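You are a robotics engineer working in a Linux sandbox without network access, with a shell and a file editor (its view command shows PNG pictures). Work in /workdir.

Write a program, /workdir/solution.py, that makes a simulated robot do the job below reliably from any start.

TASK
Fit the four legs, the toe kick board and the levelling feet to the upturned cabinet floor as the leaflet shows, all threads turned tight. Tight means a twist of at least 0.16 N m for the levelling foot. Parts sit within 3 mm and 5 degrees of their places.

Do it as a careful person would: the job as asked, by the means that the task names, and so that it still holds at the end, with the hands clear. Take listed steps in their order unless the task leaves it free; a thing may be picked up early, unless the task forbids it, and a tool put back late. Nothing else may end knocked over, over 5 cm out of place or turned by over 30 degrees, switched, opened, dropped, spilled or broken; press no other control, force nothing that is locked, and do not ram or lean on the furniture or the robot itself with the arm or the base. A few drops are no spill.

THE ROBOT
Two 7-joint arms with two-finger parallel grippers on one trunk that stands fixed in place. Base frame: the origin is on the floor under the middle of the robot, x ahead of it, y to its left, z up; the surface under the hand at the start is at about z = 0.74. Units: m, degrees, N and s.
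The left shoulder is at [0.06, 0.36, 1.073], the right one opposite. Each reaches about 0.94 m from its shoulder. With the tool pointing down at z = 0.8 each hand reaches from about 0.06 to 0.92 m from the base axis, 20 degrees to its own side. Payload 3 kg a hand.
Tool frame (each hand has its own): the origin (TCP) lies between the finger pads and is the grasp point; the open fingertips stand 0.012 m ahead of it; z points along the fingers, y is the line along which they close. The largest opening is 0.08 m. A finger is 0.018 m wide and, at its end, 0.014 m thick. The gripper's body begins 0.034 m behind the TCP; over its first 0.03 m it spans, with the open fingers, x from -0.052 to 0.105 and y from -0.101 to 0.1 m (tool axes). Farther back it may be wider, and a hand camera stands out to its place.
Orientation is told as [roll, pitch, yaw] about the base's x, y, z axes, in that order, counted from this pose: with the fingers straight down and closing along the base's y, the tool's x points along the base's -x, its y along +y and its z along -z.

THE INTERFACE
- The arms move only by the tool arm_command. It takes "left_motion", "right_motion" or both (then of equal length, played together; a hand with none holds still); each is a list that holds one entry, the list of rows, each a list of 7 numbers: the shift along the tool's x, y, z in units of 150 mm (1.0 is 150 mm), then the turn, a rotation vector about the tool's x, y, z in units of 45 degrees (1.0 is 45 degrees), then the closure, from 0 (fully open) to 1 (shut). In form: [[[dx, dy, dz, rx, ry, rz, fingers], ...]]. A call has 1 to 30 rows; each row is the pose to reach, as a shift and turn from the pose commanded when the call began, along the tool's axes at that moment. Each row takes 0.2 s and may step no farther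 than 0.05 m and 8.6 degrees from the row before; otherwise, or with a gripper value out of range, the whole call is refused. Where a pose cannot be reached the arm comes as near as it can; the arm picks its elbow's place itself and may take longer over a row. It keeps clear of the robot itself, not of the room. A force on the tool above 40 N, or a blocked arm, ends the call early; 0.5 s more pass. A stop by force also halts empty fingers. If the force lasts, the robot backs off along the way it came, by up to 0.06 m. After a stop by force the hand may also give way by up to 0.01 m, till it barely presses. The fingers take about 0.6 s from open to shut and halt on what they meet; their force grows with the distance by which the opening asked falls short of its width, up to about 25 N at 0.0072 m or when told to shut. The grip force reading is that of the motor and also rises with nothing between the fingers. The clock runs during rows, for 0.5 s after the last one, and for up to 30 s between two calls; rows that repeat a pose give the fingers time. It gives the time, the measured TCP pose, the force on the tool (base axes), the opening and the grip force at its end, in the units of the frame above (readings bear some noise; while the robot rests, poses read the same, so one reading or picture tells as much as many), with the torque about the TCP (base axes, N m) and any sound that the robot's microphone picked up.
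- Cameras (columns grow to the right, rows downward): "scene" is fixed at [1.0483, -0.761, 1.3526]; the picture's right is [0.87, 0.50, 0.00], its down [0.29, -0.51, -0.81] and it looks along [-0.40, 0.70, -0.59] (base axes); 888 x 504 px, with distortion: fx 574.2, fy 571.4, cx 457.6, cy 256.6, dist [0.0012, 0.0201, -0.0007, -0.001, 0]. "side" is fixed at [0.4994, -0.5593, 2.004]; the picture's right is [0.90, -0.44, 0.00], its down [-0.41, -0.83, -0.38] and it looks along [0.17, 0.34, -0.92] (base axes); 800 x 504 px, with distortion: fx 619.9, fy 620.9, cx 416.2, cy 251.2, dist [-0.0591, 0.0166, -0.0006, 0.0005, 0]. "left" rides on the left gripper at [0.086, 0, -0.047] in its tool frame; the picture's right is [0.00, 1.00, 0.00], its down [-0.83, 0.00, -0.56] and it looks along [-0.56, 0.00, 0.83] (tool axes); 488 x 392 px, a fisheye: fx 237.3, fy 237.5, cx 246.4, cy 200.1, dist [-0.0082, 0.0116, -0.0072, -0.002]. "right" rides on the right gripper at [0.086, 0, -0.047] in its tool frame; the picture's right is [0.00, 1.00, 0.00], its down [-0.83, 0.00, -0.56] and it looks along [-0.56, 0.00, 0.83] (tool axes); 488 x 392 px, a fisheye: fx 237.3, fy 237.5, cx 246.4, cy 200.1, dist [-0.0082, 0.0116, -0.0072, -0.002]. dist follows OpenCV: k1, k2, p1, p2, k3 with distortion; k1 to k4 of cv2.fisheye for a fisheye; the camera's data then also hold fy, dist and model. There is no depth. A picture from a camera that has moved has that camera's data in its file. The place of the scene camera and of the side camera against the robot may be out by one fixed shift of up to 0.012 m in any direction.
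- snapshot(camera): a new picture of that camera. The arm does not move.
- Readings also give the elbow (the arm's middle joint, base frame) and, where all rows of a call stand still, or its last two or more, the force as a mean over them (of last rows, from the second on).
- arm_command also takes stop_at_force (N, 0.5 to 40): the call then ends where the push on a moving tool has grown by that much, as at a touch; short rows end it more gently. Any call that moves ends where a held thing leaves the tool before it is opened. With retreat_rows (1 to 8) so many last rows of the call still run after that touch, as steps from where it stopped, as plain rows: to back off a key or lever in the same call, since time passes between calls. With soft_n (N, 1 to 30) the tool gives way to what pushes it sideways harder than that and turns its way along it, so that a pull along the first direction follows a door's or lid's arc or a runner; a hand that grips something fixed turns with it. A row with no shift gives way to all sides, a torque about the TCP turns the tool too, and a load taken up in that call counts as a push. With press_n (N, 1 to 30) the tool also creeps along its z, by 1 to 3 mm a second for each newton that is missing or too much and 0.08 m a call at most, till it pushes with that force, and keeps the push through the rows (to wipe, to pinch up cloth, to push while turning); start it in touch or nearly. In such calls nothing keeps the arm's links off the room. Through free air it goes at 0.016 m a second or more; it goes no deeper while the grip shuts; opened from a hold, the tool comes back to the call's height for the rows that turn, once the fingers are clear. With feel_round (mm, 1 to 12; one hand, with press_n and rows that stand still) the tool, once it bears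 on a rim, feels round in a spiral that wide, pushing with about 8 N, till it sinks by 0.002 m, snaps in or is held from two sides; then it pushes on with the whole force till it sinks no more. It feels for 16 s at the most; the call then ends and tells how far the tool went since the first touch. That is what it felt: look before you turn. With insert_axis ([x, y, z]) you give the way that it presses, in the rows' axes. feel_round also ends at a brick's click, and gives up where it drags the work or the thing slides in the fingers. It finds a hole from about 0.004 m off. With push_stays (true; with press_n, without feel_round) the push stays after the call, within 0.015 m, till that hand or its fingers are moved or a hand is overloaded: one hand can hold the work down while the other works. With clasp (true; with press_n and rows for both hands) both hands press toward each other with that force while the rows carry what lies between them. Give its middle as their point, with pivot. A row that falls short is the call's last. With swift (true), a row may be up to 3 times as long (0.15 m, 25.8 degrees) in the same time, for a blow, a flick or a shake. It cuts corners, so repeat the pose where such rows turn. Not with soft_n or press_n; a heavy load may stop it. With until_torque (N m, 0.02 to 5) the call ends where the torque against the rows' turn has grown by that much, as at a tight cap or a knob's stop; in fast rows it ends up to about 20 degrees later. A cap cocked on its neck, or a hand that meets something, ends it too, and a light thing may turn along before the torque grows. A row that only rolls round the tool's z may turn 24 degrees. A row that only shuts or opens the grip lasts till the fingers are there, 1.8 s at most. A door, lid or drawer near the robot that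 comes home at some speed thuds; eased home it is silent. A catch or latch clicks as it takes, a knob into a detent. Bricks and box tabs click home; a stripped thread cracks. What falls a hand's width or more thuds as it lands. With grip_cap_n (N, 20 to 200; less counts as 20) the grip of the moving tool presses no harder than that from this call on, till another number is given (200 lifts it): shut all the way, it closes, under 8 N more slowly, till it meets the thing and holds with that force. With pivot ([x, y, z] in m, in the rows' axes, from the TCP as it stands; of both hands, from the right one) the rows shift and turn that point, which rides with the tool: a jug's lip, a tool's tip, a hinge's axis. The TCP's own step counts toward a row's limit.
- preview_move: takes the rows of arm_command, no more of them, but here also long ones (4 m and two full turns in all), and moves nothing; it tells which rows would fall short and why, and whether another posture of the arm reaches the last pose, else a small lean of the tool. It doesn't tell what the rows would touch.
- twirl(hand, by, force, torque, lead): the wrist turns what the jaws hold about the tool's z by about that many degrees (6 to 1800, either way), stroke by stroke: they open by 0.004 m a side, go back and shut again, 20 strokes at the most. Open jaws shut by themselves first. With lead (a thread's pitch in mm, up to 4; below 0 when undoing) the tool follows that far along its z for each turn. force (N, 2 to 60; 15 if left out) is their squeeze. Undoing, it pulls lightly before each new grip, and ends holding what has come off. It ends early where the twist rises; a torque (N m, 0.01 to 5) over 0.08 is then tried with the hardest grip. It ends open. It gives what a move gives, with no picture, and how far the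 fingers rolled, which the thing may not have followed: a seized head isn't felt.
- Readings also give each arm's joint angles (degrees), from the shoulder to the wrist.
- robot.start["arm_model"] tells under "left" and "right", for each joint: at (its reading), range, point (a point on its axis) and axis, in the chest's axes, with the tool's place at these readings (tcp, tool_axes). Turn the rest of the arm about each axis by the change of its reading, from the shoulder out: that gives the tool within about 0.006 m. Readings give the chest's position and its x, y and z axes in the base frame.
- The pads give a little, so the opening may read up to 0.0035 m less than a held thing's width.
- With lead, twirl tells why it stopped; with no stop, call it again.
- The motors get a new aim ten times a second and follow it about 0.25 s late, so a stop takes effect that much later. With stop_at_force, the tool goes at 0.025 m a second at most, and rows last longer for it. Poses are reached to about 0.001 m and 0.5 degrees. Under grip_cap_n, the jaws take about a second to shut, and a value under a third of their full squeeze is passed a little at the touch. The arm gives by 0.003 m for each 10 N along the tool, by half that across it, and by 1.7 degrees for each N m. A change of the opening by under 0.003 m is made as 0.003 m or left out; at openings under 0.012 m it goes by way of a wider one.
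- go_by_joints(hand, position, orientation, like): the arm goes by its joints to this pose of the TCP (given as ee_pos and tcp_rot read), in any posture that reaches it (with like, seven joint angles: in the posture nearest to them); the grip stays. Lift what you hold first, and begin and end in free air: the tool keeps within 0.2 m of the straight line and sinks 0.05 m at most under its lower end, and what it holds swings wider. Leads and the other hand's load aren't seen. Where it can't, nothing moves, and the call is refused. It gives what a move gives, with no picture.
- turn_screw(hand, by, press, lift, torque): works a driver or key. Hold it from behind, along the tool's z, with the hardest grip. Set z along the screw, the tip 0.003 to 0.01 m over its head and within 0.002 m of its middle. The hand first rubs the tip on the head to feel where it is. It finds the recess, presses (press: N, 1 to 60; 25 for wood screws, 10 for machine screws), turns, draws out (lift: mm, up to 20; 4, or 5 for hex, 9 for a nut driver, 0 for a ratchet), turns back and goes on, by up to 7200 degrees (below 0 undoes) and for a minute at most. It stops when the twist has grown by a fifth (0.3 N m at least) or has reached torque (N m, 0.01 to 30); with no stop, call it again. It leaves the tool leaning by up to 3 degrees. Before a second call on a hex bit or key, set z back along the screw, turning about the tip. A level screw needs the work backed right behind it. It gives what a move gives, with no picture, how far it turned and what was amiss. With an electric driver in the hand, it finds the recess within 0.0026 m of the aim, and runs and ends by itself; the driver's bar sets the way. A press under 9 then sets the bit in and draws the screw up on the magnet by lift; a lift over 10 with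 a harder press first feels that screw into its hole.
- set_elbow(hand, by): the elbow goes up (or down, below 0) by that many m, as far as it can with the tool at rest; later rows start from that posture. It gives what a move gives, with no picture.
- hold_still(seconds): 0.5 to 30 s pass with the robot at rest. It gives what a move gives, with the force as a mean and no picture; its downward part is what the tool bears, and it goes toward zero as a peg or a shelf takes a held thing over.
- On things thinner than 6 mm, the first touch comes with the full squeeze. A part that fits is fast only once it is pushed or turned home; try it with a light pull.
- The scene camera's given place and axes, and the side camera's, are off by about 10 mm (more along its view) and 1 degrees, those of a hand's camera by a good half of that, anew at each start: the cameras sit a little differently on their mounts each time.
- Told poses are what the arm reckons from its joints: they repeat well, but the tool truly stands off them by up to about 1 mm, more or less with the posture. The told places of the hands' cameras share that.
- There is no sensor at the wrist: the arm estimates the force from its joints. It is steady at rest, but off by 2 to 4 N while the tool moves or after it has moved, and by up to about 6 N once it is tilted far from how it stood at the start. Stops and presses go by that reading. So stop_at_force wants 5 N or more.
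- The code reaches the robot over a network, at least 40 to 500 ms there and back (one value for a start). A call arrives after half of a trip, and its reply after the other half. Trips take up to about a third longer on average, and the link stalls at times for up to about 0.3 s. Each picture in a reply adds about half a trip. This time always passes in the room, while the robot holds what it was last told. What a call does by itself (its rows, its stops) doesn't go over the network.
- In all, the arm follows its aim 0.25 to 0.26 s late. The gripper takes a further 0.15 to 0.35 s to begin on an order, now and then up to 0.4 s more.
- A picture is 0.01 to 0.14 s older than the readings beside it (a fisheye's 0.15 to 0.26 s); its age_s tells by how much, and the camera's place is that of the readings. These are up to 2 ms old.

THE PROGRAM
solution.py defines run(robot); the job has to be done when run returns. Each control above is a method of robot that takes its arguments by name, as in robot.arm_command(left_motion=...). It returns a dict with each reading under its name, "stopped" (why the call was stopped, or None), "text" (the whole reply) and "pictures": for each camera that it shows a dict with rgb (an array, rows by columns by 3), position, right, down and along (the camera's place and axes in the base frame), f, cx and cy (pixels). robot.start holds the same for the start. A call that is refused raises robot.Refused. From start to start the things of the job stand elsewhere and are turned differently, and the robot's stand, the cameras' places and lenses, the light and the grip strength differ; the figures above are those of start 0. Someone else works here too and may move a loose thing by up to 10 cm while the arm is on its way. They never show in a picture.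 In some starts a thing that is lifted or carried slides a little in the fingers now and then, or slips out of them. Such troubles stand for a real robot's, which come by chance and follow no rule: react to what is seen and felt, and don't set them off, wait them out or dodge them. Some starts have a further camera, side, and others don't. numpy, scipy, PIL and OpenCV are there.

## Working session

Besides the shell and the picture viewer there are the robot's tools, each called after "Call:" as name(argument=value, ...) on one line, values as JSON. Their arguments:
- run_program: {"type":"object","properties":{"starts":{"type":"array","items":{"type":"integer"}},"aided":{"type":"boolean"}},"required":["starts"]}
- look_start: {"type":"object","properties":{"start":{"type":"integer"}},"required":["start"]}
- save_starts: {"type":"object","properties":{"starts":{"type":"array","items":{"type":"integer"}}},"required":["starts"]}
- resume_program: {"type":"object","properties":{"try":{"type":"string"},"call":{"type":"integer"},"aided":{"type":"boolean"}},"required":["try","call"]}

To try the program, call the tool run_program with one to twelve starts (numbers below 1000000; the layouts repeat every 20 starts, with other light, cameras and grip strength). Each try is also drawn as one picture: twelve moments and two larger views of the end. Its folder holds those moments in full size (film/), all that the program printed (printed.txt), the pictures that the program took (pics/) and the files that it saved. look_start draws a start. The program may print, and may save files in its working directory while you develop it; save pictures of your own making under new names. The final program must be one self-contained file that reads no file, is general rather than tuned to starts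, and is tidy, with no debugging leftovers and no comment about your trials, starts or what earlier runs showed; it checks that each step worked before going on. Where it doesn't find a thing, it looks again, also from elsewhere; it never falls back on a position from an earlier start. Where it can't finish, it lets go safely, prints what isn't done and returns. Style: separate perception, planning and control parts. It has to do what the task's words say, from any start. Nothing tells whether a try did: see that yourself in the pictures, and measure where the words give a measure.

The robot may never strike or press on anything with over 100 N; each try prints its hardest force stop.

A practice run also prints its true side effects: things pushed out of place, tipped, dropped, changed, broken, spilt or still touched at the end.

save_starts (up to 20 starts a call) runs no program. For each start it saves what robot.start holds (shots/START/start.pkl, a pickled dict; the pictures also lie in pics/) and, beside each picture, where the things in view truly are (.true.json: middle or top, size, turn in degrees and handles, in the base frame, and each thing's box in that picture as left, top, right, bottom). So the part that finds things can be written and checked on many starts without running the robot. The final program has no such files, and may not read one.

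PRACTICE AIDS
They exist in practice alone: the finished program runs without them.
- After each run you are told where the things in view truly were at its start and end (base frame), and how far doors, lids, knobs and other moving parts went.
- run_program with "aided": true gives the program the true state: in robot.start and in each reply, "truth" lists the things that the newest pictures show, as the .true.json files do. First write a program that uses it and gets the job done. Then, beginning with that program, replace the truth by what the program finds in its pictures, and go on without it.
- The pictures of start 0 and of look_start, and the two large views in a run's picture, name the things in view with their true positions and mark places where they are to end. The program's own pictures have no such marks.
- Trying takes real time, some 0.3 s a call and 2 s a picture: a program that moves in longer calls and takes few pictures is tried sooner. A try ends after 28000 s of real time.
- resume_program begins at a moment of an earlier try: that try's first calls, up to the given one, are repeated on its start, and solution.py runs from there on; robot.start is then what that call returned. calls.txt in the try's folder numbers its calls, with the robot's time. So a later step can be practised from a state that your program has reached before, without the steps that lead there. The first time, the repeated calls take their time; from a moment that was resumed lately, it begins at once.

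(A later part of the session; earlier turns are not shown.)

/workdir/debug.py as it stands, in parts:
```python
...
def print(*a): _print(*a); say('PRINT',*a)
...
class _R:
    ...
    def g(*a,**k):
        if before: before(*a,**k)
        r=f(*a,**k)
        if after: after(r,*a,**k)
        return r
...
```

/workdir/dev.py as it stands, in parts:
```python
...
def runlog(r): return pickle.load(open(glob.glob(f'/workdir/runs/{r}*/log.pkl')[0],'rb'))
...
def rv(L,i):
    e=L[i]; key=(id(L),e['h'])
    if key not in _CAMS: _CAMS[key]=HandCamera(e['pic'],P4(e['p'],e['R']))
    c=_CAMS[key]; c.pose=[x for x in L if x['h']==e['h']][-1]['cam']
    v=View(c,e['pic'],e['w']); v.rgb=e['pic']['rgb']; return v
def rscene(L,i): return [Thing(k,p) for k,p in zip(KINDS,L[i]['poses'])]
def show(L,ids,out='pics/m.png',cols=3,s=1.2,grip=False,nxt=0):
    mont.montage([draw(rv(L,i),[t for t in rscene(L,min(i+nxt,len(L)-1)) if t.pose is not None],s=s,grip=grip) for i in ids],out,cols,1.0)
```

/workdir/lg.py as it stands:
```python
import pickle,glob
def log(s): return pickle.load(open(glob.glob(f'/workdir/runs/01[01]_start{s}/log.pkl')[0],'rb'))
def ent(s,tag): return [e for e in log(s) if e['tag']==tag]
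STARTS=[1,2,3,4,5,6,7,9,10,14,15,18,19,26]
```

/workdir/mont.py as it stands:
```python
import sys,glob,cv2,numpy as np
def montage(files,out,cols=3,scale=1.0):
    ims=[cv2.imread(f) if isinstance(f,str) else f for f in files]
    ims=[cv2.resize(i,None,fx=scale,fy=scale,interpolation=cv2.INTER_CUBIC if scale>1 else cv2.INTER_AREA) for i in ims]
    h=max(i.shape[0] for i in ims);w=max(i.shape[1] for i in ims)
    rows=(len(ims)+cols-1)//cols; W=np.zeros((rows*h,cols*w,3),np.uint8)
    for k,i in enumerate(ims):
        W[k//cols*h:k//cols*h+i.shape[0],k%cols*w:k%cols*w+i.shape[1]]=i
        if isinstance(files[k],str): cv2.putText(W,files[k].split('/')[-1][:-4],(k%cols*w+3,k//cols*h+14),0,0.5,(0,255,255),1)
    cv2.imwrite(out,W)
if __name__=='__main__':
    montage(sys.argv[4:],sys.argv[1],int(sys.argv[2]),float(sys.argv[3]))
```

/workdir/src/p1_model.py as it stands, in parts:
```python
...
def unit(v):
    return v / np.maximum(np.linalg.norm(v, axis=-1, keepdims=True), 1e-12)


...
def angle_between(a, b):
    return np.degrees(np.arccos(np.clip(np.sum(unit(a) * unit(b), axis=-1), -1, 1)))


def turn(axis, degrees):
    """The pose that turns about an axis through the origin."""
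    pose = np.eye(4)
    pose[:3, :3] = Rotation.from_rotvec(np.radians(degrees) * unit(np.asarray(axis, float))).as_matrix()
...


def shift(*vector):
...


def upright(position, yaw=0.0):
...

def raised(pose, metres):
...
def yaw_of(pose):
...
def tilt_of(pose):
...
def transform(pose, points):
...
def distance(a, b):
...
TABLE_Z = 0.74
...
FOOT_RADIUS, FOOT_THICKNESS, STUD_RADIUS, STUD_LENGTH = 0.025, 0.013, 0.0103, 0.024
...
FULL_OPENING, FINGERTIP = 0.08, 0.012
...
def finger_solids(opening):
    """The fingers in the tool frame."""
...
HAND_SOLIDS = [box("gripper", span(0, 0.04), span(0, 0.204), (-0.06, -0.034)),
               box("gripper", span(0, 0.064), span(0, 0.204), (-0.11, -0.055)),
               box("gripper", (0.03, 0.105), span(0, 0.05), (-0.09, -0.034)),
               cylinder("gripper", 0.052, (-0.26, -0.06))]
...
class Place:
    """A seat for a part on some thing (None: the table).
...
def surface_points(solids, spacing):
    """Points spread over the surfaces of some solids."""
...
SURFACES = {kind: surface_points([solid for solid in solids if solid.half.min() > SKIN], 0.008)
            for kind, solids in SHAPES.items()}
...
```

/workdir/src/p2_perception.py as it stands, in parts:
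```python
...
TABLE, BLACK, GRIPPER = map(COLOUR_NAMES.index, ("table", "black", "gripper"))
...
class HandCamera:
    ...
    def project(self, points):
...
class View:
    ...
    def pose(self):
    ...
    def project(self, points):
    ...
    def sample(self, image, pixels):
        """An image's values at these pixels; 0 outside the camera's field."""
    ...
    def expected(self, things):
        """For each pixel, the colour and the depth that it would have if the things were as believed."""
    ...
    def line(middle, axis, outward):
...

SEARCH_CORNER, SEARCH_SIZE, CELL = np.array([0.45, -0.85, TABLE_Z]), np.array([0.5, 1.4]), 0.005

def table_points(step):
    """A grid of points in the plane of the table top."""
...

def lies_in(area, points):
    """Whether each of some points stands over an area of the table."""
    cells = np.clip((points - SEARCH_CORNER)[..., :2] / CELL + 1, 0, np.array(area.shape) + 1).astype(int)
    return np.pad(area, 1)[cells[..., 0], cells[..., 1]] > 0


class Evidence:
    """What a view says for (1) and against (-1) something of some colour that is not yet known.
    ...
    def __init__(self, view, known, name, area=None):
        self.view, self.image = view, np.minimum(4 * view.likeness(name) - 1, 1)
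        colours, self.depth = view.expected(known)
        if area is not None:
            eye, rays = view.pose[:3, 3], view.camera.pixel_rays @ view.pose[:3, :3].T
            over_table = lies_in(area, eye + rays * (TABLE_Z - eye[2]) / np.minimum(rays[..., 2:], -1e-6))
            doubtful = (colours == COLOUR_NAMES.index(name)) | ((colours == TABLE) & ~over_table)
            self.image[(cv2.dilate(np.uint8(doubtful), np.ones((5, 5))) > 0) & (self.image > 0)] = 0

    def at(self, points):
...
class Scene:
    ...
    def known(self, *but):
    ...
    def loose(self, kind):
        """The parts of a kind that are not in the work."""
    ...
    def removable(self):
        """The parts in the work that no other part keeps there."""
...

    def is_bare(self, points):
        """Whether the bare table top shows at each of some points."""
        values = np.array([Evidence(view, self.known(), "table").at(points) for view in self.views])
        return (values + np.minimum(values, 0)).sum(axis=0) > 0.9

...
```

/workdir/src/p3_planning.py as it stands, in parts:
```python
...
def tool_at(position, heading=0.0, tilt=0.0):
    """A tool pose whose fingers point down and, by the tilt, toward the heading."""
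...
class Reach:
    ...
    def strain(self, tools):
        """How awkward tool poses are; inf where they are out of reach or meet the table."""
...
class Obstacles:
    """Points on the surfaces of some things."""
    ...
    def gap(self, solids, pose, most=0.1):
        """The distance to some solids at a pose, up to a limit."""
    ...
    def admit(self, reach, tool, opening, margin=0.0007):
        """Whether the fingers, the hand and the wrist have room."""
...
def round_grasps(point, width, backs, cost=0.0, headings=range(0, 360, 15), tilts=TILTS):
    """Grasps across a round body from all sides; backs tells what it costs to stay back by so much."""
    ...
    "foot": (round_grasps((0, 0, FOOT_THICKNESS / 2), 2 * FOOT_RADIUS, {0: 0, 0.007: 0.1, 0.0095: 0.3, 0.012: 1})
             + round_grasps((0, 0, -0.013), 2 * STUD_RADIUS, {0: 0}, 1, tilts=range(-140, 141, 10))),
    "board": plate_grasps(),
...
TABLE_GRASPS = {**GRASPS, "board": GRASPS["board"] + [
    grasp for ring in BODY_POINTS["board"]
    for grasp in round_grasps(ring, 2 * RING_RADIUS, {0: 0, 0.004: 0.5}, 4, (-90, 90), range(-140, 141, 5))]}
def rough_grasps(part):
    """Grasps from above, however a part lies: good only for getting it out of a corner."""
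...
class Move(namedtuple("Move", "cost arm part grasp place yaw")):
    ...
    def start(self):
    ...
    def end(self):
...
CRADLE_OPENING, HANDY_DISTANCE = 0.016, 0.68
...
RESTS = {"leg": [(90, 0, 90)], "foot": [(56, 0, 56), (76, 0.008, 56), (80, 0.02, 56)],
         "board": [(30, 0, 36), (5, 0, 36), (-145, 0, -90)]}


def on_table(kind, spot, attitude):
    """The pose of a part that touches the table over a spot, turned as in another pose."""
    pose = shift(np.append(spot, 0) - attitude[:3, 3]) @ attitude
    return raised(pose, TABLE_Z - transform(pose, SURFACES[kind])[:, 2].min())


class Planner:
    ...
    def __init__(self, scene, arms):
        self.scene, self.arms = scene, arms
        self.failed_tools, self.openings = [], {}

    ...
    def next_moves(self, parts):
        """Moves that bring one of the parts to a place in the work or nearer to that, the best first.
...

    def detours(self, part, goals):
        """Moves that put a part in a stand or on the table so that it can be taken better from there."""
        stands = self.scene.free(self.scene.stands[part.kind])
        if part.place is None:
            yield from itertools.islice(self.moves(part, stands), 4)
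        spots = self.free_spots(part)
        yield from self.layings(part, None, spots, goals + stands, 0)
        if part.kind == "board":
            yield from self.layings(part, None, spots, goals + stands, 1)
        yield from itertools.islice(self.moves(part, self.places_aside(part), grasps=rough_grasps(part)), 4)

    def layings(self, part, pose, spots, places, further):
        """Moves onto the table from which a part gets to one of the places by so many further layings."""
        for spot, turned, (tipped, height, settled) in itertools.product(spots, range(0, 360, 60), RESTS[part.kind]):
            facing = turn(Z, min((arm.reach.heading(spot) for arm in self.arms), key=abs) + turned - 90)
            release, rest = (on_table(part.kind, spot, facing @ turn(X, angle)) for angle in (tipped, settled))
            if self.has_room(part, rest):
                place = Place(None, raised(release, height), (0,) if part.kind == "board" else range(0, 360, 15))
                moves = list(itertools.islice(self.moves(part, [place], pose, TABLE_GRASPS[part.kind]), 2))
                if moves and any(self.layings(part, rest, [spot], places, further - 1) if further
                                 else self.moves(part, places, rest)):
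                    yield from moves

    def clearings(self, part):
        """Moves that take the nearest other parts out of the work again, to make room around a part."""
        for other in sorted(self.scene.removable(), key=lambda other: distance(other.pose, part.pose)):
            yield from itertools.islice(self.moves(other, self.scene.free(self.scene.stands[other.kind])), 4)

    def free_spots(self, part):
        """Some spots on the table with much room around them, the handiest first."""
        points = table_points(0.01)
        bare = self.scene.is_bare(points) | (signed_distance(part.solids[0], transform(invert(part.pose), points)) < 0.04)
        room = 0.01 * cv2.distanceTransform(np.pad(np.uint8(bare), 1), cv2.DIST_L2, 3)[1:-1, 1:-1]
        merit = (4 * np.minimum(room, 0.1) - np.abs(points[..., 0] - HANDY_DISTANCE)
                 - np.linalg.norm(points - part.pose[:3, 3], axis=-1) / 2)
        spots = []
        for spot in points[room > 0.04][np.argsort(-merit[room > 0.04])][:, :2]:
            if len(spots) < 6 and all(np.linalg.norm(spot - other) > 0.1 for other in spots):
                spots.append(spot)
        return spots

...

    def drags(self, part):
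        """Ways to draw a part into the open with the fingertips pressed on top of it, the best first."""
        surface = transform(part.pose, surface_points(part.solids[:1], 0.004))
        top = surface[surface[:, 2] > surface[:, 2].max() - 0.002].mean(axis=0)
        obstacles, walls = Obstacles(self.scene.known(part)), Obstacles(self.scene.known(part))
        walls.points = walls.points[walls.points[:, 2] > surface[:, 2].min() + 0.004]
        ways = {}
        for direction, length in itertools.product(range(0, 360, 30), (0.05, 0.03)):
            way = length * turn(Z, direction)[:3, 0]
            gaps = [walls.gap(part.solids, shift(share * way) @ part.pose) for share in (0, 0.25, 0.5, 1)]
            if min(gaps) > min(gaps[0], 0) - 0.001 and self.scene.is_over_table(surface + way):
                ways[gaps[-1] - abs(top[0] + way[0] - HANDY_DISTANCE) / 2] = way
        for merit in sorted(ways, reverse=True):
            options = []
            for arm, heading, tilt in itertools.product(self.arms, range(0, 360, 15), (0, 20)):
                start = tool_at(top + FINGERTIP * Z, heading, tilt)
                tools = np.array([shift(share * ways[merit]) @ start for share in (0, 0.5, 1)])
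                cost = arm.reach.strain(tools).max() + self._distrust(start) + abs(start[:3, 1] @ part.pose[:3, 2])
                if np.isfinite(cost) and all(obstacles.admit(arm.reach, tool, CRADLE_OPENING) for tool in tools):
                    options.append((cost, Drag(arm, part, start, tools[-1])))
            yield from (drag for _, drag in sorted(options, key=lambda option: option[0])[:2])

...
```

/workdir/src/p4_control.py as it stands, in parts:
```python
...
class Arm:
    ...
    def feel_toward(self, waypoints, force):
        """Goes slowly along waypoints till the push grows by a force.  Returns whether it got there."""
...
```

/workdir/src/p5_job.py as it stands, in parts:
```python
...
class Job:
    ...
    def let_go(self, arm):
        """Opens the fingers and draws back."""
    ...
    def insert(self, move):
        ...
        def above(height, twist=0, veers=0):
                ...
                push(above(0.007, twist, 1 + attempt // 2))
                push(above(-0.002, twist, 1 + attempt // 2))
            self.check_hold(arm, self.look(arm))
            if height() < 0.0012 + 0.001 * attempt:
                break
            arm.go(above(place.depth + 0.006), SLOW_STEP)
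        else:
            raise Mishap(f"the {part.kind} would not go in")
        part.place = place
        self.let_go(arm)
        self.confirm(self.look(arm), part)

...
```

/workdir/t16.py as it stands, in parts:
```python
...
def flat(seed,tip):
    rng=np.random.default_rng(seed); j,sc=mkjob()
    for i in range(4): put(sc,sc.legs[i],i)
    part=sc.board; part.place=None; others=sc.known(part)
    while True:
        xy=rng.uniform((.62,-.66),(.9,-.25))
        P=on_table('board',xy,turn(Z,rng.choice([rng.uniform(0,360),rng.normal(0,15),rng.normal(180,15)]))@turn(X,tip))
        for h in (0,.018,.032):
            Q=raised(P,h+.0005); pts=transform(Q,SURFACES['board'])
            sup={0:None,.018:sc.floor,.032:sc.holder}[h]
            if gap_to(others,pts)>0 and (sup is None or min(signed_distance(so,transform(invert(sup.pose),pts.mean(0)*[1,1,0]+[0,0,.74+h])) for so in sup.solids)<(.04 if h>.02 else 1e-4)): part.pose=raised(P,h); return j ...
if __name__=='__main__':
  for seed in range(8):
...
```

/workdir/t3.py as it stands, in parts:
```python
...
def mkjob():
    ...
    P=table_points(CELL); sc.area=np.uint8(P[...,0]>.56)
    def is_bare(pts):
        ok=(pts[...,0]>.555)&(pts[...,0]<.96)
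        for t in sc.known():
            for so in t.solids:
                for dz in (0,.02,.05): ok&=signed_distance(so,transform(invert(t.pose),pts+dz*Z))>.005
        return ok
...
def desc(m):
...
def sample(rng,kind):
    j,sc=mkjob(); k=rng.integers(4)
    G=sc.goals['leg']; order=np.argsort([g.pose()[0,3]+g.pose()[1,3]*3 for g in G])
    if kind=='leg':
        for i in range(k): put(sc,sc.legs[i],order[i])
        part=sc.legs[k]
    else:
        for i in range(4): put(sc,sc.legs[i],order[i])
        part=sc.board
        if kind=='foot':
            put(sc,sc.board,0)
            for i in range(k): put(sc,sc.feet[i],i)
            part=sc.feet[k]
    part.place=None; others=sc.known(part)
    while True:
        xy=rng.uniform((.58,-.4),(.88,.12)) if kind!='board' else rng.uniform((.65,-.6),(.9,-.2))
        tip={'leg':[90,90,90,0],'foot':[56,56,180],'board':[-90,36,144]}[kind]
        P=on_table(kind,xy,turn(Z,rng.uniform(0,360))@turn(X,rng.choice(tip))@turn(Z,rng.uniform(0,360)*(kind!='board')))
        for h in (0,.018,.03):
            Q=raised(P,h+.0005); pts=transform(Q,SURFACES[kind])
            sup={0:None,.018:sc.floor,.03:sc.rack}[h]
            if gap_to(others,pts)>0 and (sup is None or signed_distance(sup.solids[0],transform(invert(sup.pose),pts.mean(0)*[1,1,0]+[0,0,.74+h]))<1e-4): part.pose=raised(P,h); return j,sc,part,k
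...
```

```bash
cd /workdir && cat > t17.py <<'E'
from dev import *
import sys
ims=[]
for r in sys.argv[1:]:
    L=runlog(r); g=np.mgrid[0.4:1.25:.0025,1.0:-1.15:-.0025]; P=np.dstack([g[0],g[1],0*g[0]+.74])[::-1]
    acc=np.zeros(P.shape[:2]+(3,)); best=np.zeros(P.shape[:2])
    for i in range(min(len(L),24)):
        v=rv(L,i); px=v.project(P); d=P-v.pose[:3,3]; w=v.sample(v.camera.field,px)*(-unit(d)[...,2])
        col,_=v.expected([]); w=w*(v.sample(col,px)!=GRIPPER)*(angle_between(d,v.pose[:3,2])<60)
        rgb=cv2.remap(v.rgb,np.float32(px),None,cv2.INTER_LINEAR); m=w>best; acc[m]=rgb[m]; best[m]=w[m]
    im=np.uint8(255*(acc/255)**.7)[...,::-1].copy()
    for y in np.arange(-1,1,.2): c=int((1.0-y)/.0025); cv2.putText(im,f'{y:.1f}',(c-10,335),0,.35,(0,255,255)); cv2.line(im,(c,315),(c,322),(0,255,255))
    for x in np.arange(.5,1.2,.1): c=int((1.25-x)/.0025); cv2.putText(im,f'{x:.1f}',(0,c+4),0,.35,(0,255,255)); cv2.line(im,(22,c),(30,c),(0,255,255))
    ims.append(im)
mont.montage(ims,'pics/m.png',2,1.0)
E
python t17.py 021_start26 021_start7 020_start14 020_start15 020_start3 019_start5
```

```text
(no output)
```

View /workdir/pics/m.png

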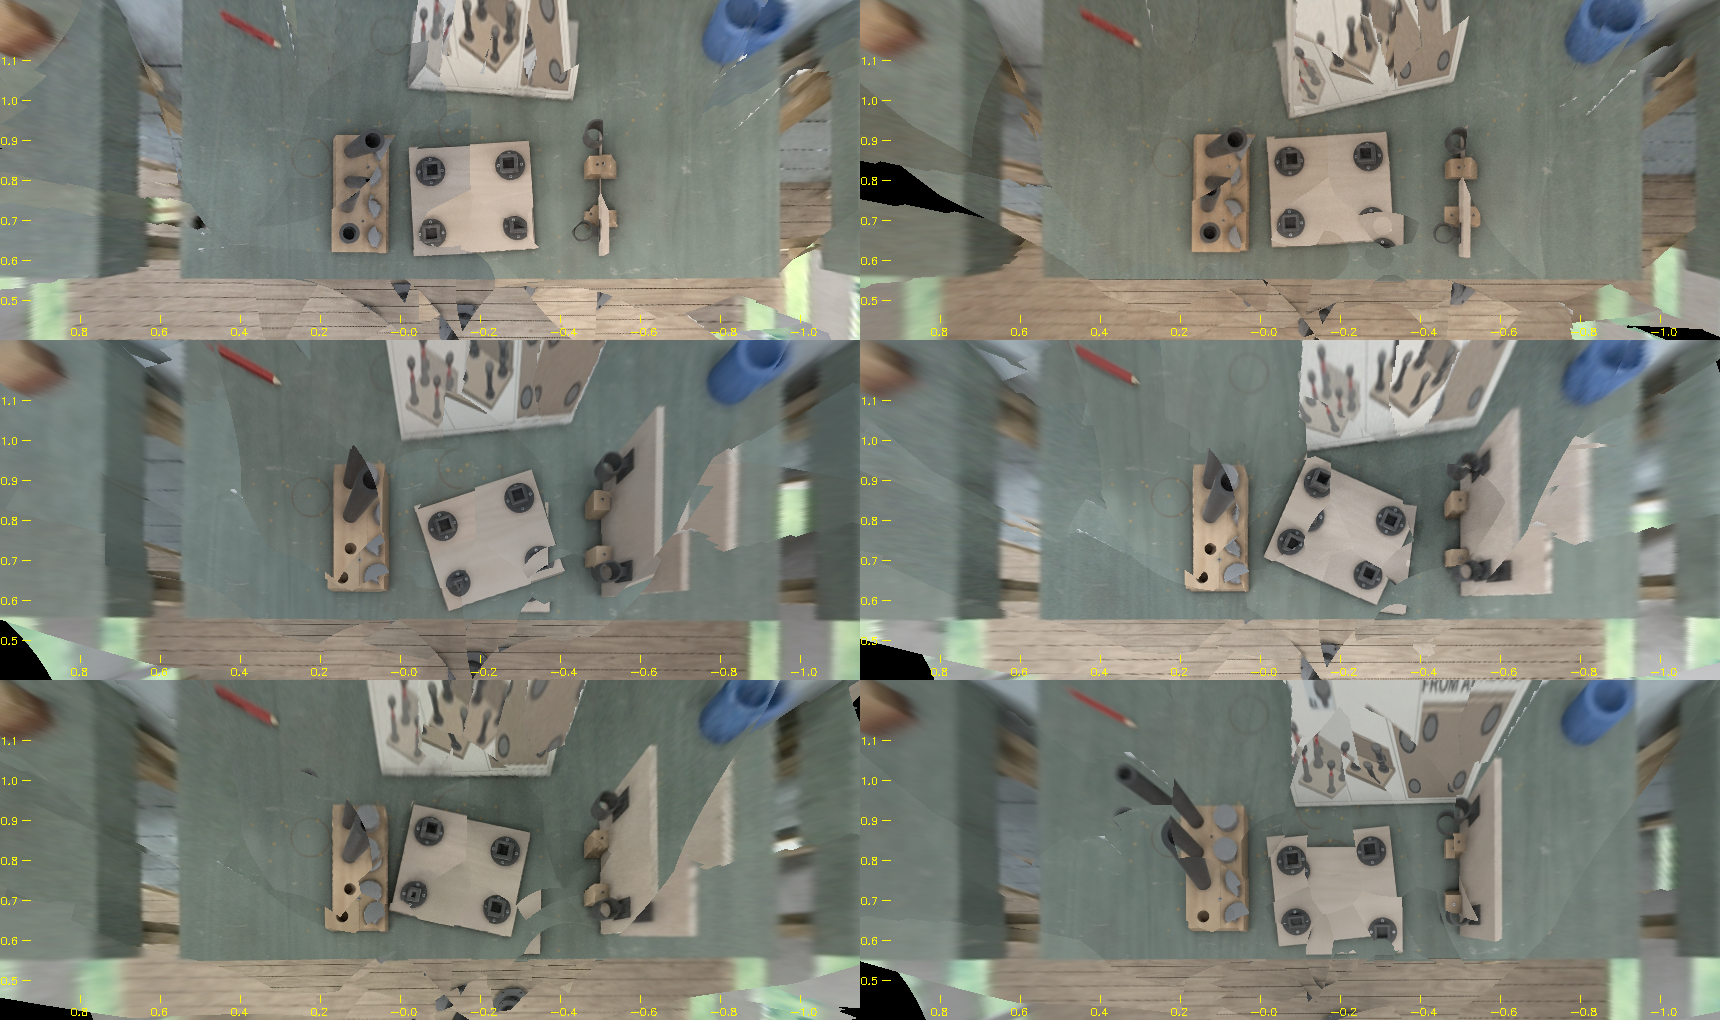

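```bash
cd /workdir && cp -r src src_bak2 && python - <<'E'
p='src/p2_perception.py'; s=open(p).read()
s=s.replace("np.array([0.45, -0.85, TABLE_Z]), np.array([0.5, 1.4]), 0.005","np.array([0.45, -0.95, TABLE_Z]), np.array([0.5, 1.5]), 0.005")
s=s.replace('''def lies_in(area, points):
    """Whether each of some points stands over an area of the table."""
    cells = np.clip((points - SEARCH_CORNER)[..., :2] / CELL + 1, 0, np.array(area.shape) + 1).astype(int)
    return np.pad(area, 1)[cells[..., 0], cells[..., 1]] > 0
''','''def value_under(table_map, points):
    """What a map of the table holds under each of some points; nothing beyond its edges."""
    cells = np.clip((points - SEARCH_CORNER)[..., :2] / CELL + 1, 0, np.array(table_map.shape) + 1).astype(int)
    return np.pad(table_map, 1)[cells[..., 0], cells[..., 1]]
''')
s=s.replace("over_table = lies_in(area, eye","over_table = value_under(area, eye")
a=s.index("    def is_bare(self, points):")
s=s[:a]+'''    def bareness(self, views):
        """For each cell of the table, how much some views speak for (above 0) or against a bare top."""
        values = np.array([Evidence(view, self.known(), "table").at(table_points(CELL)) for view in views])
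        return (values + np.minimum(values, 0)).sum(axis=0)

    def table_area(self):
        """Which cells of the grid belong to the table top, as far as it has been seen."""
        bare = cv2.erode(np.uint8(self.bareness(self.views) > 0.9), np.ones((5, 5)))
        if bare.any():
            self.area = cv2.fillConvexPoly(self.area, cv2.convexHull(cv2.findNonZero(bare | self.area)), 1)
        return cv2.dilate(self.area, np.ones((3, 3))) > 0

    def is_over_table(self, points):
        """Whether points lie well inside the edges of the table top."""
        return value_under(cv2.erode(self.area, np.ones((11, 11)), borderValue=0), points).all()

    def room_for(self, part):
        """For each cell of the table, how far it is from the edge and from any other thing, known or not."""
        strange = cv2.morphologyEx(np.uint8(self.bareness(list(self.views)[-4:]) < -3), cv2.MORPH_OPEN, np.ones((5, 5)))
        free = np.uint8(self.area > strange)
        for thing in self.known(part):
            cells = (transform(thing.pose, SURFACES[thing.kind]) - SEARCH_CORNER)[:, 1::-1] / CELL
            cv2.fillConvexPoly(free, cv2.convexHull(np.int32(cells)), 0)
        return CELL * cv2.distanceTransform(np.pad(free, 1), cv2.DIST_L2, 3)[1:-1, 1:-1]
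'''
open(p,'w').write(s)

p='src/p3_planning.py'; s=open(p).read()
s=s.replace('''def on_table(kind, spot, attitude):
    """The pose of a part that touches the table over a spot, turned as in another pose."""
    pose = shift(np.append(spot, 0) - attitude[:3, 3]) @ attitude
    return raised''','''def on_table(kind, pose):
    """The pose in which a part touches the table, straight over or under another pose."""
    return raised''')
s=s.replace("self.failed_tools, self.openings = [], {}","self.failed_tools, self.openings = [], {}")
a=s.index("    def detours(self"); b=s.index("    def drags(self")
s=s[:a]+'''    def detours(self, part, goals):
        """Moves that put a part in a stand or on the table so that it can be taken better from there."""
        stands = self.scene.free(self.scene.stands[part.kind])
        if part.place is None:
            yield from itertools.islice(self.moves(part, stands), 4)
        rests = [(Place(None, raised(on_table(part.kind, spot @ turn(X, tipped)), height), SPINS[part.kind]),
                  on_table(part.kind, spot @ turn(X, settled)))
                 for tipped, height, settled in RESTS[part.kind] for spot in self.free_spots(part, turn(X, settled))]
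        for further in range(1 + (part.kind == "board")):
            yield from self.layings(part, None, rests, goals + stands, further)
        yield from itertools.islice(self.moves(part, self.places_aside(part), grasps=rough_grasps(part)), 4)

    def layings(self, part, pose, rests, places, further):
        """Moves onto the table from which a part gets to one of the places by so many further layings.

        Each rest is a place in which to let go and the pose in which the part then settles.
        """
        for release, settled in rests:
            moves = list(itertools.islice(self.moves(part, [release], pose, TABLE_GRASPS[part.kind]), 2))
            if moves and any(self.layings(part, settled, rests[::3], places, further - 1) if further
                             else self.moves(part, places, settled)):
                yield from moves

    def clearings(self, part):
        """Moves that take the nearest other parts out of the work again, to make room around a part."""
        for other in sorted(self.scene.removable(), key=lambda other: distance(other.pose, part.pose)):
            if distance(other.pose, part.pose) < 0.3:
                yield from itertools.islice(self.moves(other, self.scene.free(self.scene.stands[other.kind])), 4)

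    def free_spots(self, part, attitude):
        """Level poses on which a part, tipped as given, would lie clear of all else; the handiest first."""
        room, points, spots = self.scene.room_for(part), table_points(0.02).reshape(-1, 3), []
        for heading in range(0, 360, 30):
            footprint = transform(turn(Z, heading) @ attitude, SURFACES[part.kind][::5])
            least = value_under(room, points[:, None] + footprint).min(axis=1)
            merit = np.where(least > 0.025, 4 * np.minimum(least, 0.07), -np.inf)
            merit -= np.abs(points[:, 0] - HANDY_DISTANCE) + np.linalg.norm(points - part.pose[:3, 3], axis=1) / 2
            for _ in range(4):
                best = merit.argmax()
                if np.isfinite(merit[best]):
                    spots.append((merit[best], upright(points[best], heading)))
                merit[np.linalg.norm(points - points[best], axis=1) < 0.1] = -np.inf
        return [spot for _, spot in sorted(spots, key=lambda spot: -spot[0])]

    def places_aside(self, part):
        """Places on the table for a part that stays tipped as it is."""
        attitude = shift(-part.pose[:3, 3]) @ part.pose
        return [Place(None, on_table(part.kind, spot @ attitude)) for spot in self.free_spots(part, attitude)]

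'''+s[b:]
s=s.replace('''         "board": [(30, 0, 36), (5, 0, 36), (-145, 0, -90)]}
''','''         "board": [(30, 0, 36), (5, 0, 36), (-145, 0, -90)]}
SPINS = {"leg": range(0, 360, 15), "foot": range(0, 360, 15), "board": (0,)}
''')
open(p,'w').write(s)

p='t3.py'; s=open(p).read()
a=s.index("    def is_bare(pts):"); b=s.index("    return j,sc\ndef put")
s=s[:a]+"    sc.bareness=lambda v: np.zeros(sc.area.shape)\n"+s[b:]
s=s.replace("on_table(kind,xy,turn","on_table(kind,shift(*xy,0)@turn")
open(p,'w').write(s)
p='t16.py'; s=open(p).read()
s=s.replace("on_table('board',xy,turn","on_table('board',shift(*xy,0)@turn")
s=s[:s.index("if __name__")]+'''
def chain(j,sc,part,n=6):
    out=[]
    for _ in range(n):
        t0=time.time(); strays=[k for k,ps in sc.stages.items() if any(p.place is None for p in ps)]
        kind=strays[0] if strays else part.kind
        m=next(j.planner.next_moves(sc.loose(kind)),None)
        if m is None: return out+['NONE']
        out.append(('CLEAR '+m.part.kind+' ' if m.part is not part else '')+desc(m)+f' {time.time()-t0:.0f}s')
        p=m.part
        if isinstance(m,Drag):
            j.planner.failed_tools.append(m.start); p.pose=shift(m.end[:3,3]-m.start[:3,3])@p.pose
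        elif m.place.base: p.pose,p.place=m.place.pose(m.yaw),m.place
        else:
            P=m.place.pose(m.yaw); p.place=None; t=tilt_of(m.place.pose()); 
            for a,h,b in RESTS[p.kind]:
                if abs(t-abs(a))<.01 and abs(a)!=abs(b): P=on_table(p.kind,m.place.pose()@turn(X,b-a)@turn(Z,m.yaw))
            p.pose=P
        if part.place is not None: return out
    return out+['LONG']
if __name__=='__main__':
  for seed in range(int(sys.argv[2]),int(sys.argv[3])):
    j,sc,part=flat(seed,int(sys.argv[1]))
    print(seed,np.round(part.pose[:3,3]*1e3),round(yaw_of(part.pose)),' | '.join(chain(j,sc,part)).replace(' right','').replace('. ',' '),flush=True)
'''
open(p,'w').write(s)
E
(timeout 500 python t16.py -90 0 12 > o1.txt 2>&1 &) ; timeout 500 python t16.py 144 0 12 > o2.txt 2>&1; cat o1.txt o2.txt
```

```text
0 [ 798. -549.  778.] 2 floor tilt 36->0 to [ 815 -185  828.] 0s
1 [ 852. -492.  778.] 4 table30 tilt 60->60 to [ 634 -669  766.] 0s | floor tilt 27->0 to [ 815 -210  828.] 0s
2 [ 693. -538.  778.] -153 floor tilt 36->0 to [ 815 -210  828.] 0s
3 [ 765. -483.  778.] 174 floor tilt 36->0 to [ 815 -210  828.] 0s
4 [ 845. -588.  746.] 4 table5 tilt 55->40 to [ 631 -670  788.] 1s | floor tilt 27->0 to [ 815 -210  828.] 0s
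5 [ 734. -641.  746.] 25 table5 tilt 35->60 to [ 633 -669  785.] 1s | floor tilt 27->0 to [ 815 -210  828.] 0s
6 [ 771. -519.  778.] -165 floor tilt 36->0 to [ 815 -235  828.] 0s
7 [ 698. -556.  778.] 0 floor tilt 36->0 to [ 815 -160  828.] 0s
8 [ 743. -507.  778.] 21 table30 tilt 60->60 to [ 634 -669  766.] 0s | floor tilt 27->0 to [ 815 -210  828.] 0s
9 [ 864. -542.  778.] -163 table145 tilt 30->25 to [ 646 -635  802.] 1s | table5 tilt 35->60 to [ 633 -669  785.] 1s | floor tilt 27->0 to [ 815 -210  828.] 0s
10 [ 715. -424.  778.] 163 floor tilt 36->0 to [ 815 -260  828.] 0s
11 [ 656. -455.  778.] -8 table5 tilt 55->40 to [ 631 -670  788.] 1s | floor tilt 27->0 to [ 815 -210  828.] 0s
0 [ 798. -549.  816.] 2 table145 tilt 27->35 to [ 735 -654  800.] 2s | table5 tilt 60->35 to [ 633 -669  785.] 0s | floor tilt 27->0 to [ 815 -210  828.] 0s
1 [ 852. -492.  816.] 4 table145 tilt 27->35 to [ 735 -654  800.] 2s | table5 tilt 60->35 to [ 633 -669  785.] 1s | floor tilt 27->0 to [ 815 -210  828.] 0s
2 [ 693. -538.  816.] -153 table145 tilt 27->35 to [ 760 -626  800.] 2s | table5 tilt 60->35 to [ 633 -811  785.] 1s | floor tilt 27->0 to [ 815 -210  828.] 0s
3 [ 644. -563.  784.] -72 table145 tilt 38->45 to [ 696 -740  804.] 1s | table5 tilt 35->60 to [ 633 -669  785.] 0s | floor tilt 27->0 to [ 815 -210  828.] 0s
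4 [ 845. -588.  784.] 4 table145 tilt 27->35 to [ 735 -654  800.] 2s | table5 tilt 60->35 to [ 633 -669  785.] 1s | floor tilt 27->0 to [ 815 -210  828.] 0s
5 [ 734. -641.  784.] 25 table145 tilt 38->45 to [ 696 -740  804.] 1s | table5 tilt 35->60 to [ 633 -669  785.] 0s | floor tilt 27->0 to [ 815 -210  828.] 0s
6 [ 771. -519.  816.] -165 table145 tilt 24->45 to [ 696 -740  804.] 1s | table5 tilt 35->60 to [ 633 -669  785.] 1s | floor tilt 27->0 to [ 815 -210  828.] 0s
7 [ 698. -556.  816.] 0 table145 tilt 38->45 to [ 696 -740  804.] 1s | table5 tilt 35->60 to [ 633 -669  785.] 0s | floor tilt 27->0 to [ 815 -210  828.] 0s
8 [ 743. -507.  816.] 21 table145 tilt 38->45 to [ 696 -740  804.] 1s | table5 tilt 35->60 to [ 633 -669  785.] 0s | floor tilt 27->0 to [ 815 -210  828.] 0s
9 [ 864. -542.  816.] -163 table145 tilt 24->45 to [ 696 -740  804.] 1s | table5 tilt 35->60 to [ 633 -669  785.] 1s | floor tilt 27->0 to [ 815 -210  828.] 0s
10 [ 715. -424.  816.] 163 table145 tilt 38->45 to [ 696 -740  804.] 1s | table5 tilt 35->60 to [ 633 -669  785.] 0s | floor tilt 27->0 to [ 815 -210  828.] 0s
11 [ 656. -455.  816.] -8 table145 tilt 38->45 to [ 696 -740  804.] 1s | table5 tilt 35->60 to [ 633 -669  785.] 0s | floor tilt 27->0 to [ 815 -210  828.] 0s
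```

```bash
cd /workdir; cat > t18.py <<'E'
from t16 import *
for seed in range(int(sys.argv[2]),int(sys.argv[3])):
    j,sc,part,k=sample(np.random.default_rng(seed),sys.argv[1]); head=f"{seed} k{k} {np.round(part.pose[:3,3]*1e3)} t{tilt_of(part.pose):.0f} h{np.degrees(np.arctan2(part.pose[1,2],part.pose[0,2])):.0f} "
    c=chain(j,sc,part,9)
    print(head.replace('. ',' '),' | '.join(x.split(' to ')[0].replace('tilt ','').replace('right','R').replace('left','L')+(' '+x.split()[-1] if x[-1]=='s' and int(x.split()[-1][:-1])>5 else '') for x in c),flush=True)
E
(timeout 560 python t18.py leg 0 36 > o1.txt 2>&1 &) ; timeout 560 python t18.py foot 0 36 > o2.txt 2>&1; cat o1.txt o2.txt
```

```text
0 k3 [ 825 -399  757.] t90 h-141  DRAG R 0->0 | rough R 0->0 | table90 R 3->0 | floor R 40->50
1 k1 [ 865 -325  757.] t90 h-108  table90 R 12->10 | floor R 40->50
2 k3 [707 -71 775.] t0 h0  floor R 0->0
3 k3 [ 710 -151  775.] t90 h-32  table90 L 20->20 | rack L 30->60
4 k2 [733 108 787.] t0 h0  floor R 10->10
5 k2 [ 822 -132  775.] t0 h0  floor R 5->5
6 k1 [ 683 -208  775.] t90 h45  floor R 30->60
7 k3 [849   3 757.] t90 h-9  CLEAR leg rack R 0->0 | NONE
8 k2 [ 652 -266  775.] t90 h-23  table90 R 20->0 | floor R 40->50
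9 k1 [875   8 757.] t0 h0  floor R 35->35
10 k3 [642  31 787.] t0 h0  floor R 0->0
11 k0 [730 -87 775.] t90 h-80  floor R 50->40
12 k2 [ 864 -302  757.] t90 h-25  table90 R 21->20 | floor R 40->50
13 k3 [864 -81 757.] t0 h0  floor R 20->20
14 k0 [688 -35 757.] t0 h0  floor R 0->0
15 k3 [624 -26 757.] t90 h34  table90 L 6->0 | floor L 30->60
16 k2 [586  55 757.] t0 h0  floor R 0->0
17 k2 [ 750 -277  775.] t90 h147  table90 R 20->0 | floor R 40->50
18 k3 [ 795 -254  775.] t90 h-60  DRAG R 20->20 6s | table90 R 40->40 | floor R 40->50
19 k2 [ 858 -258  757.] t90 h-68  rough R 15->15 | floor R 31->60
20 k3 [ 718 -337  775.] t90 h98  floor R 50->40
21 k1 [762 -31 757.] t0 h0  floor R 0->0
22 k3 [ 854 -197  757.] t90 h-23  table90 R 22->20 | floor R 40->50
23 k0 [ 705 -218  775.] t90 h-67  floor R 40->50
24 k1 [ 702 -101  775.] t90 h92  floor R 40->50
25 k2 [ 580 -287  775.] t90 h42  floor R 50->40
26 k3 [ 650 -365  775.] t90 h167  floor R 55->35
27 k0 [ 674 -337  775.] t90 h26  floor R 41->50
28 k2 [845  -2 757.] t0 h0  floor R 25->25
29 k3 [ 649 -261  775.] t90 h47  floor R 41->50
30 k0 [ 709 -352  775.] t90 h123  floor R 51->40
31 k2 [757 112 787.] t0 h0  floor L 0->0
32 k3 [ 752 -204  775.] t90 h26  table90 R 7->0 | floor R 40->50
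33 k3 [585   2 757.] t90 h-161  floor R 50->40
34 k0 [ 842 -274  775.] t90 h144  floor R 50->40
35 k0 [ 824 -315  775.] t0 h0  floor R 0->0
0 k3 [ 825 -399  761.] t56 h-141  DRAG R 20->20 6s | leg R 16->40
1 k1 [ 865 -325  761.] t56 h-108  CLEAR board holder R 0->0 6s | DRAG R 20->20 6s | rough R 15->15 | rack R 31->25
2 k3 [707 -71 771.] t180 h-102  CLEAR foot rack R 0->0 9s | rough L 0->0 6s | rough L 0->0 | rough L 0->0 | rough L 0->0 | rough L 0->0 | rough L 0->0 | rough L 0->0 | rough L 0->0 | LONG
3 k3 [ 710 -151  771.] t180 h-32  rough R 0->0 | rough R 0->0 | rough R 0->0 | rough R 0->0 | rough R 0->0 | rough R 0->0 | rough R 0->0 | rough R 0->0 | rough R 0->0 | LONG
4 k2 [733 108 783.] t180 h-61  table76 L 40->64 | leg L 26->30
5 k2 [ 695 -188  778.] t56 h-74  leg R 13->50
6 k1 [ 683 -208  778.] t56 h45  rough R 0->0 | leg R 22->35
7 k3 [849   3 761.] t56 h-9  CLEAR foot rack R 0->0 | CLEAR leg rack R 0->0 | NONE
8 k2 [ 876 -234  761.] t56 h-166  CLEAR foot rack R 0->0 | CLEAR board holder R 0->0 | rack R 24->35
9 k1 [ 857 -353  753.] t180 h43  CLEAR board holder R 0->0 | CLEAR leg rack R 0->0 | rough R 15->15 | rough R 0->0 | rough R 0->0 | rough R 0->0 | rough R 0->0 | rough R 0->0 | rough R 0->0 | LONG
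10 k3 [642  31 783.] t180 h-36  table76 L 40->64 | leg L 26->30
11 k0 [730 -87 778.] t56 h-80  DRAG R 0->0 | table56 L 54->54 | leg L 26->30
12 k2 [ 864 -302  760.] t56 h-25  CLEAR foot rack R 0->0 | CLEAR board holder R 0->0 | table56 R 6->4 | rack R 32->25
13 k3 [864 -81 753.] t180 h-89  CLEAR foot rack R 0->0 | CLEAR leg rack R 0->0 | CLEAR foot rack R 5->5 | CLEAR board holder R 0->0 | CLEAR leg rack R 10->10 | rough R 30->30 | rough R 0->0 | rough R 0->0 | rough R 0->0 | LONG
14 k0 [745  -4 753.] t180 h168  rough L 0->0 | rough L 0->0 | rough L 0->0 | rough L 0->0 | rough L 0->0 | rough L 0->0 | rough L 0->0 | rough L 0->0 | rough L 0->0 | LONG
15 k3 [624 -26 753.] t180 h34  CLEAR foot rack R 0->0 | rough L 0->0 | rough L 0->0 | rough L 0->0 | rough L 0->0 | rough L 0->0 | rough L 0->0 | rough L 0->0 | rough L 0->0 | LONG
16 k2 [ 709 -351  779.] t56 h35  CLEAR foot rack R 0->0 6s | DRAG R 0->0 | leg R 6->50
17 k2 [ 696 -177  778.] t56 h130  leg R 20->50
18 k3 [674 -17 761.] t56 h-123  leg L 7->50
19 k2 [ 858 -258  761.] t56 h-68  CLEAR foot rack R 0->0 | CLEAR board holder R 0->0 | rough R 15->15 | rack R 26->30
20 k3 [ 718 -337  778.] t56 h98  CLEAR foot rack R 0->0 6s | DRAG R 0->0 6s | table56 R 21->14 | leg R 26->30
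21 k1 [762 -31 753.] t180 h-58  CLEAR leg rack R 0->0 | CLEAR board holder R 0->0 | DRAG R 0->0 | rough L 0->0 | rough L 0->0 | rough L 0->0 | rough L 0->0 | rough L 0->0 | rough L 0->0 | LONG
22 k3 [876  43 791.] t56 h-149  leg L 33->25
23 k0 [ 705 -218  771.] t180 h-67  rough R 0->0 | rough R 0->0 | rough R 0->0 | rough R 0->0 | rough R 0->0 | rough R 0->0 | rough R 0->0 | rough R 0->0 | rough R 0->0 | LONG
24 k1 [ 702 -101  779.] t56 h92  leg R 46->10
25 k2 [ 580 -287  778.] t56 h42  table56 R 44->34 | leg R 26->30
26 k3 [ 732 -222  778.] t56 h-104  leg R 30->50
27 k0 [ 817 -395  761.] t56 h-18  DRAG R 20->20 | leg R 21->60
28 k2 [845  -2 753.] t180 h-78  CLEAR leg rack R 0->0 | NONE
29 k3 [ 586 -195  778.] t56 h47  leg R 10->50
30 k0 [ 709 -352  779.] t56 h123  table56 R 33->14 | leg R 26->30
31 k2 [757 112 783.] t180 h164  table76 L 40->64 | leg L 26->30
32 k3 [ 752 -204  779.] t56 h26  table56 R 25->14 | leg R 26->30
33 k3 [751  72 790.] t56 h2  leg L 19->40
34 k0 [853 -48 760.] t56 h-176  CLEAR board holder R 0->0 | CLEAR leg rack R 0->0 | rack R 22->35
35 k0 [ 580 -164  778.] t56 h-123  leg R 26->30
```

```bash
cd /workdir && python - <<'E'
p='src/p3_planning.py'; s=open(p).read()
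s=s.replace("round_grasps((0, 0, -0.013), 2 * STUD_RADIUS, {0: 0}, 1, tilts=range(-140, 141, 10))","round_grasps((0, 0, -0.017), 2 * STUD_RADIUS, {0: 0}, 1, tilts=range(-150, 151, 5))")
s=s.replace("range(0, 360, 15), (0, 20)):","range(0, 360, 15), (0, 18, 35)):")
open(p,'w').write(s)
p='t18.py'; s=open(p).read()
s=s.replace("for seed in range(int(sys.argv[2]),int(sys.argv[3])):","for seed in (range(int(sys.argv[2]),int(sys.argv[3])) if len(sys.argv)>3 else eval(sys.argv[2])):")
open(p,'w').write(s)
E
(timeout 560 python t18.py leg "[7,0,18]" > o1.txt 2>&1; timeout 400 python t18.py foot "[7,28,21,13]" >> o1.txt 2>&1) & timeout 560 python t18.py foot "[2,3,9,14,15,23]" > o2.txt 2>&1; wait; cat o1.txt o2.txt
```

```text
7 k3 [849   3 757.] t90 h-9  CLEAR leg rack R 0->0 | NONE
0 k3 [ 825 -399  757.] t90 h-141  DRAG R 0->0 | rough R 0->0 | table90 R 3->0 | floor R 40->50
18 k3 [ 795 -254  775.] t90 h-60  CLEAR leg rack R 0->0 7s | rough R 0->0 | table90 R 4->0 | floor R 40->50
7 k3 [849   3 761.] t56 h-9  CLEAR foot rack R 0->0 8s | CLEAR leg rack R 0->0 7s | NONE
28 k2 [845  -2 753.] t180 h-78  CLEAR leg rack R 0->0 7s | NONE
21 k1 [762 -31 753.] t180 h-58  CLEAR leg rack R 0->0 | CLEAR board holder R 0->0 | DRAG R 0->0 | rough L 0->0 | table80 L 65->35 | rack L 31->25
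13 k3 [864 -81 753.] t180 h-89  CLEAR foot rack R 0->0 | CLEAR leg rack R 0->0 | CLEAR foot rack R 5->5 | CLEAR board holder R 0->0 | CLEAR leg rack R 10->10 | rough R 30->30 | rough R 0->0 8s | rough R 0->0 7s | rough R 0->0 7s | LONG
2 k3 [707 -71 771.] t180 h-102  table80 L 65->35 6s | leg L 26->30
3 k3 [ 710 -151  771.] t180 h-32  rough R 0->0 7s | table80 R 65->35 | leg R 26->30
9 k1 [ 857 -353  753.] t180 h43  CLEAR board holder R 0->0 7s | CLEAR leg rack R 0->0 6s | rough R 15->15 | table80 R 65->35 | rack R 28->30
14 k0 [745  -4 753.] t180 h168  rough L 0->0 7s | table80 L 65->35 | leg L 26->30
15 k3 [624 -26 753.] t180 h34  table80 L 65->35 | leg L 26->30
23 k0 [ 705 -218  771.] t180 h-67  rough R 0->0 8s | table80 R 65->35 | leg R 32->25
```

```bash
cd /workdir && cat > t19.py <<'E'
from t16 import *
for kind,seed in (('leg',7),('foot',7),('foot',28)):
    j,sc,part,k=sample(np.random.default_rng(seed),kind); self=j.planner
    surface = transform(part.pose, surface_points(part.solids[:1], 0.004))
    top = surface[surface[:, 2] > surface[:, 2].max() - 0.002].mean(axis=0)
    obstacles, walls = Obstacles(self.scene.known(part)), Obstacles(self.scene.known(part))
    walls.points = walls.points[walls.points[:, 2] > surface[:, 2].min() + 0.004]
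    print(kind,top,[ (t.kind,np.round(t.pose[:2,3],2)) for t in sc.known(part) if t.kind in('leg','foot')])
    for direction, length in itertools.product(range(0, 360, 30), (0.05,)):
        way = length * turn(Z, direction)[:3, 0]
        gaps = [walls.gap(part.solids, shift(share * way) @ part.pose) for share in (0, 0.25, 0.5, 1)]
        if not min(gaps) > min(gaps[0], 0) - 0.001: continue
        n=[0,0,0,0]
        for arm, heading, tilt in itertools.product(self.arms, range(0, 360, 15), (0, 18,35,50)):
            start = tool_at(top + FINGERTIP * Z, heading, tilt)
            tools = np.array([shift(share * way) @ start for share in (0, 0.5, 1)])
            if np.isfinite(arm.reach.strain(tools).max()):
                n[0]+=1; n[1]+=all(obstacles.gap(finger_solids(.016),t)>.0007 for t in tools); n[2]+=all(obstacles.gap(HAND_SOLIDS,t)>.0057 for t in tools); n[3]+=all(obstacles.admit(arm.reach, tool, CRADLE_OPENING) for tool in tools)
        print('  ',direction,np.round(np.array(gaps)*1e3),sc.is_over_table(surface + way),n)
E
python t19.py
```

```text
leg [ 0.89 -0.    0.77] [('leg', array([ 0.62, -0.32])), ('leg', array([ 0.78, -0.31])), ('leg', array([ 0.62, -0.11])), ('foot', array([0.66, 0.06])), ('foot', array([0.72, 0.06])), ('foot', array([0.8 , 0.06])), ('foot', array([0.86, 0.06]))]
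   0 [10. 10. 10. 10.] False [0, 0, 0, 0]
   180 [10. 11. 10. 10.] True [0, 0, 0, 0]
   210 [10. 17. 23. 16.] True [0, 0, 0, 0]
   240 [10. 21. 24.  0.] True [0, 0, 0, 0]
   270 [10. 22. 26.  3.] True [0, 0, 0, 0]
   300 [10. 21. 32. 28.] False [0, 0, 0, 0]
   330 [10. 16. 23. 35.] False [0, 0, 0, 0]
foot [0.85 0.   0.79] [('leg', array([ 0.62, -0.32])), ('leg', array([ 0.78, -0.31])), ('leg', array([ 0.62, -0.11])), ('leg', array([ 0.77, -0.1 ])), ('foot', array([ 0.62, -0.32])), ('foot', array([ 0.78, -0.31])), ('foot', array([ 0.62, -0.11]))]
   0 [2. 2. 3. 3.] True [0, 0, 0, 0]
   180 [2. 2. 2. 2.] True [12, 12, 0, 0]
   210 [ 2.  8. 15. 10.] True [12, 10, 0, 0]
   270 [ 2. 15. 20.  5.] True [9, 3, 0, 0]
   300 [ 2. 13. 24. 26.] True [5, 5, 0, 0]
   330 [ 2.  9. 15. 27.] True [0, 0, 0, 0]
foot [ 0.85 -0.    0.75] [('leg', array([ 0.62, -0.32])), ('leg', array([ 0.78, -0.31])), ('leg', array([ 0.62, -0.11])), ('leg', array([ 0.77, -0.1 ])), ('foot', array([ 0.62, -0.32])), ('foot', array([ 0.78, -0.31])), ('foot', array([0.86, 0.06]))]
   0 [7. 7. 7. 7.] True [0, 0, 0, 0]
   180 [7. 7. 7. 7.] True [0, 0, 0, 0]
   210 [ 7. 13. 19.  7.] True [0, 0, 0, 0]
   300 [ 7. 18. 20. 18.] True [0, 0, 0, 0]
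   330 [ 7. 13. 19. 32.] True [0, 0, 0, 0]
```

```bash
cd /workdir && python - <<'E'
p='src/p3_planning.py'; s=open(p).read()
s=s.replace("range(0, 360, 15), (0, 18, 35)):","range(0, 360, 15), (0, 20, -20, -35, -50)):")
open(p,'w').write(s)
p='src/p5_job.py'; s=open(p).read()
s=s.replace('''        part.place = place
        self.let_go(arm)
''','''        if part.kind == "board":
            arm.feel_toward([above(height() + 0.001)], 10)
        part.place = place
        self.let_go(arm)
''')
open(p,'w').write(s)
E
(timeout 560 python t18.py leg "[7,0,18]" > o1.txt 2>&1; timeout 400 python t18.py foot "[7,28]" >> o1.txt 2>&1) & timeout 560 python t18.py foot "[13,1,8,12,19,34]" > o2.txt 2>&1; wait; cat o1.txt o2.txt
```

```text
7 k3 [849   3 757.] t90 h-9  CLEAR leg rack R 0->0 | NONE
0 k3 [ 825 -399  757.] t90 h-141  DRAG R 20->20 | DRAG R 20->20 | rough R 0->0 | table90 R 3->0 | floor R 40->50
18 k3 [ 795 -254  775.] t90 h-60  DRAG R 50->50 | table90 R 20->20 | floor R 40->50
7 k3 [849   3 761.] t56 h-9  DRAG L 50->50 6s | DRAG L 20->20 6s | DRAG R 0->0 7s | rough L 0->0 8s | leg L 26->30
28 k2 [845  -2 753.] t180 h-78  CLEAR leg rack R 0->0 7s | NONE
13 k3 [864 -81 753.] t180 h-89  CLEAR foot rack R 0->0 8s | CLEAR leg rack R 0->0 6s | CLEAR foot rack R 5->5 6s | CLEAR board holder R 0->0 | CLEAR leg rack R 10->10 6s | rough R 30->30 | rough R 0->0 14s | rough R 0->0 14s | rough R 0->0 10s | LONG
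1 k1 [ 865 -325  761.] t56 h-108  CLEAR board holder R 0->0 | DRAG R 20->20 | rough R 15->15 | rack R 31->25
8 k2 [ 876 -234  761.] t56 h-166  CLEAR foot rack R 0->0 | CLEAR board holder R 0->0 | rack R 24->35
12 k2 [ 864 -302  760.] t56 h-25  CLEAR foot rack R 0->0 | CLEAR board holder R 0->0 | table56 R 6->4 | rack R 32->25
19 k2 [ 858 -258  761.] t56 h-68  CLEAR foot rack R 0->0 | CLEAR board holder R 0->0 | rough R 15->15 | rack R 26->30
34 k0 [853 -48 760.] t56 h-176  CLEAR board holder R 0->0 | DRAG R 20->20 | DRAG L 20->20 | rough L 30->30 | rack L 31->25
```

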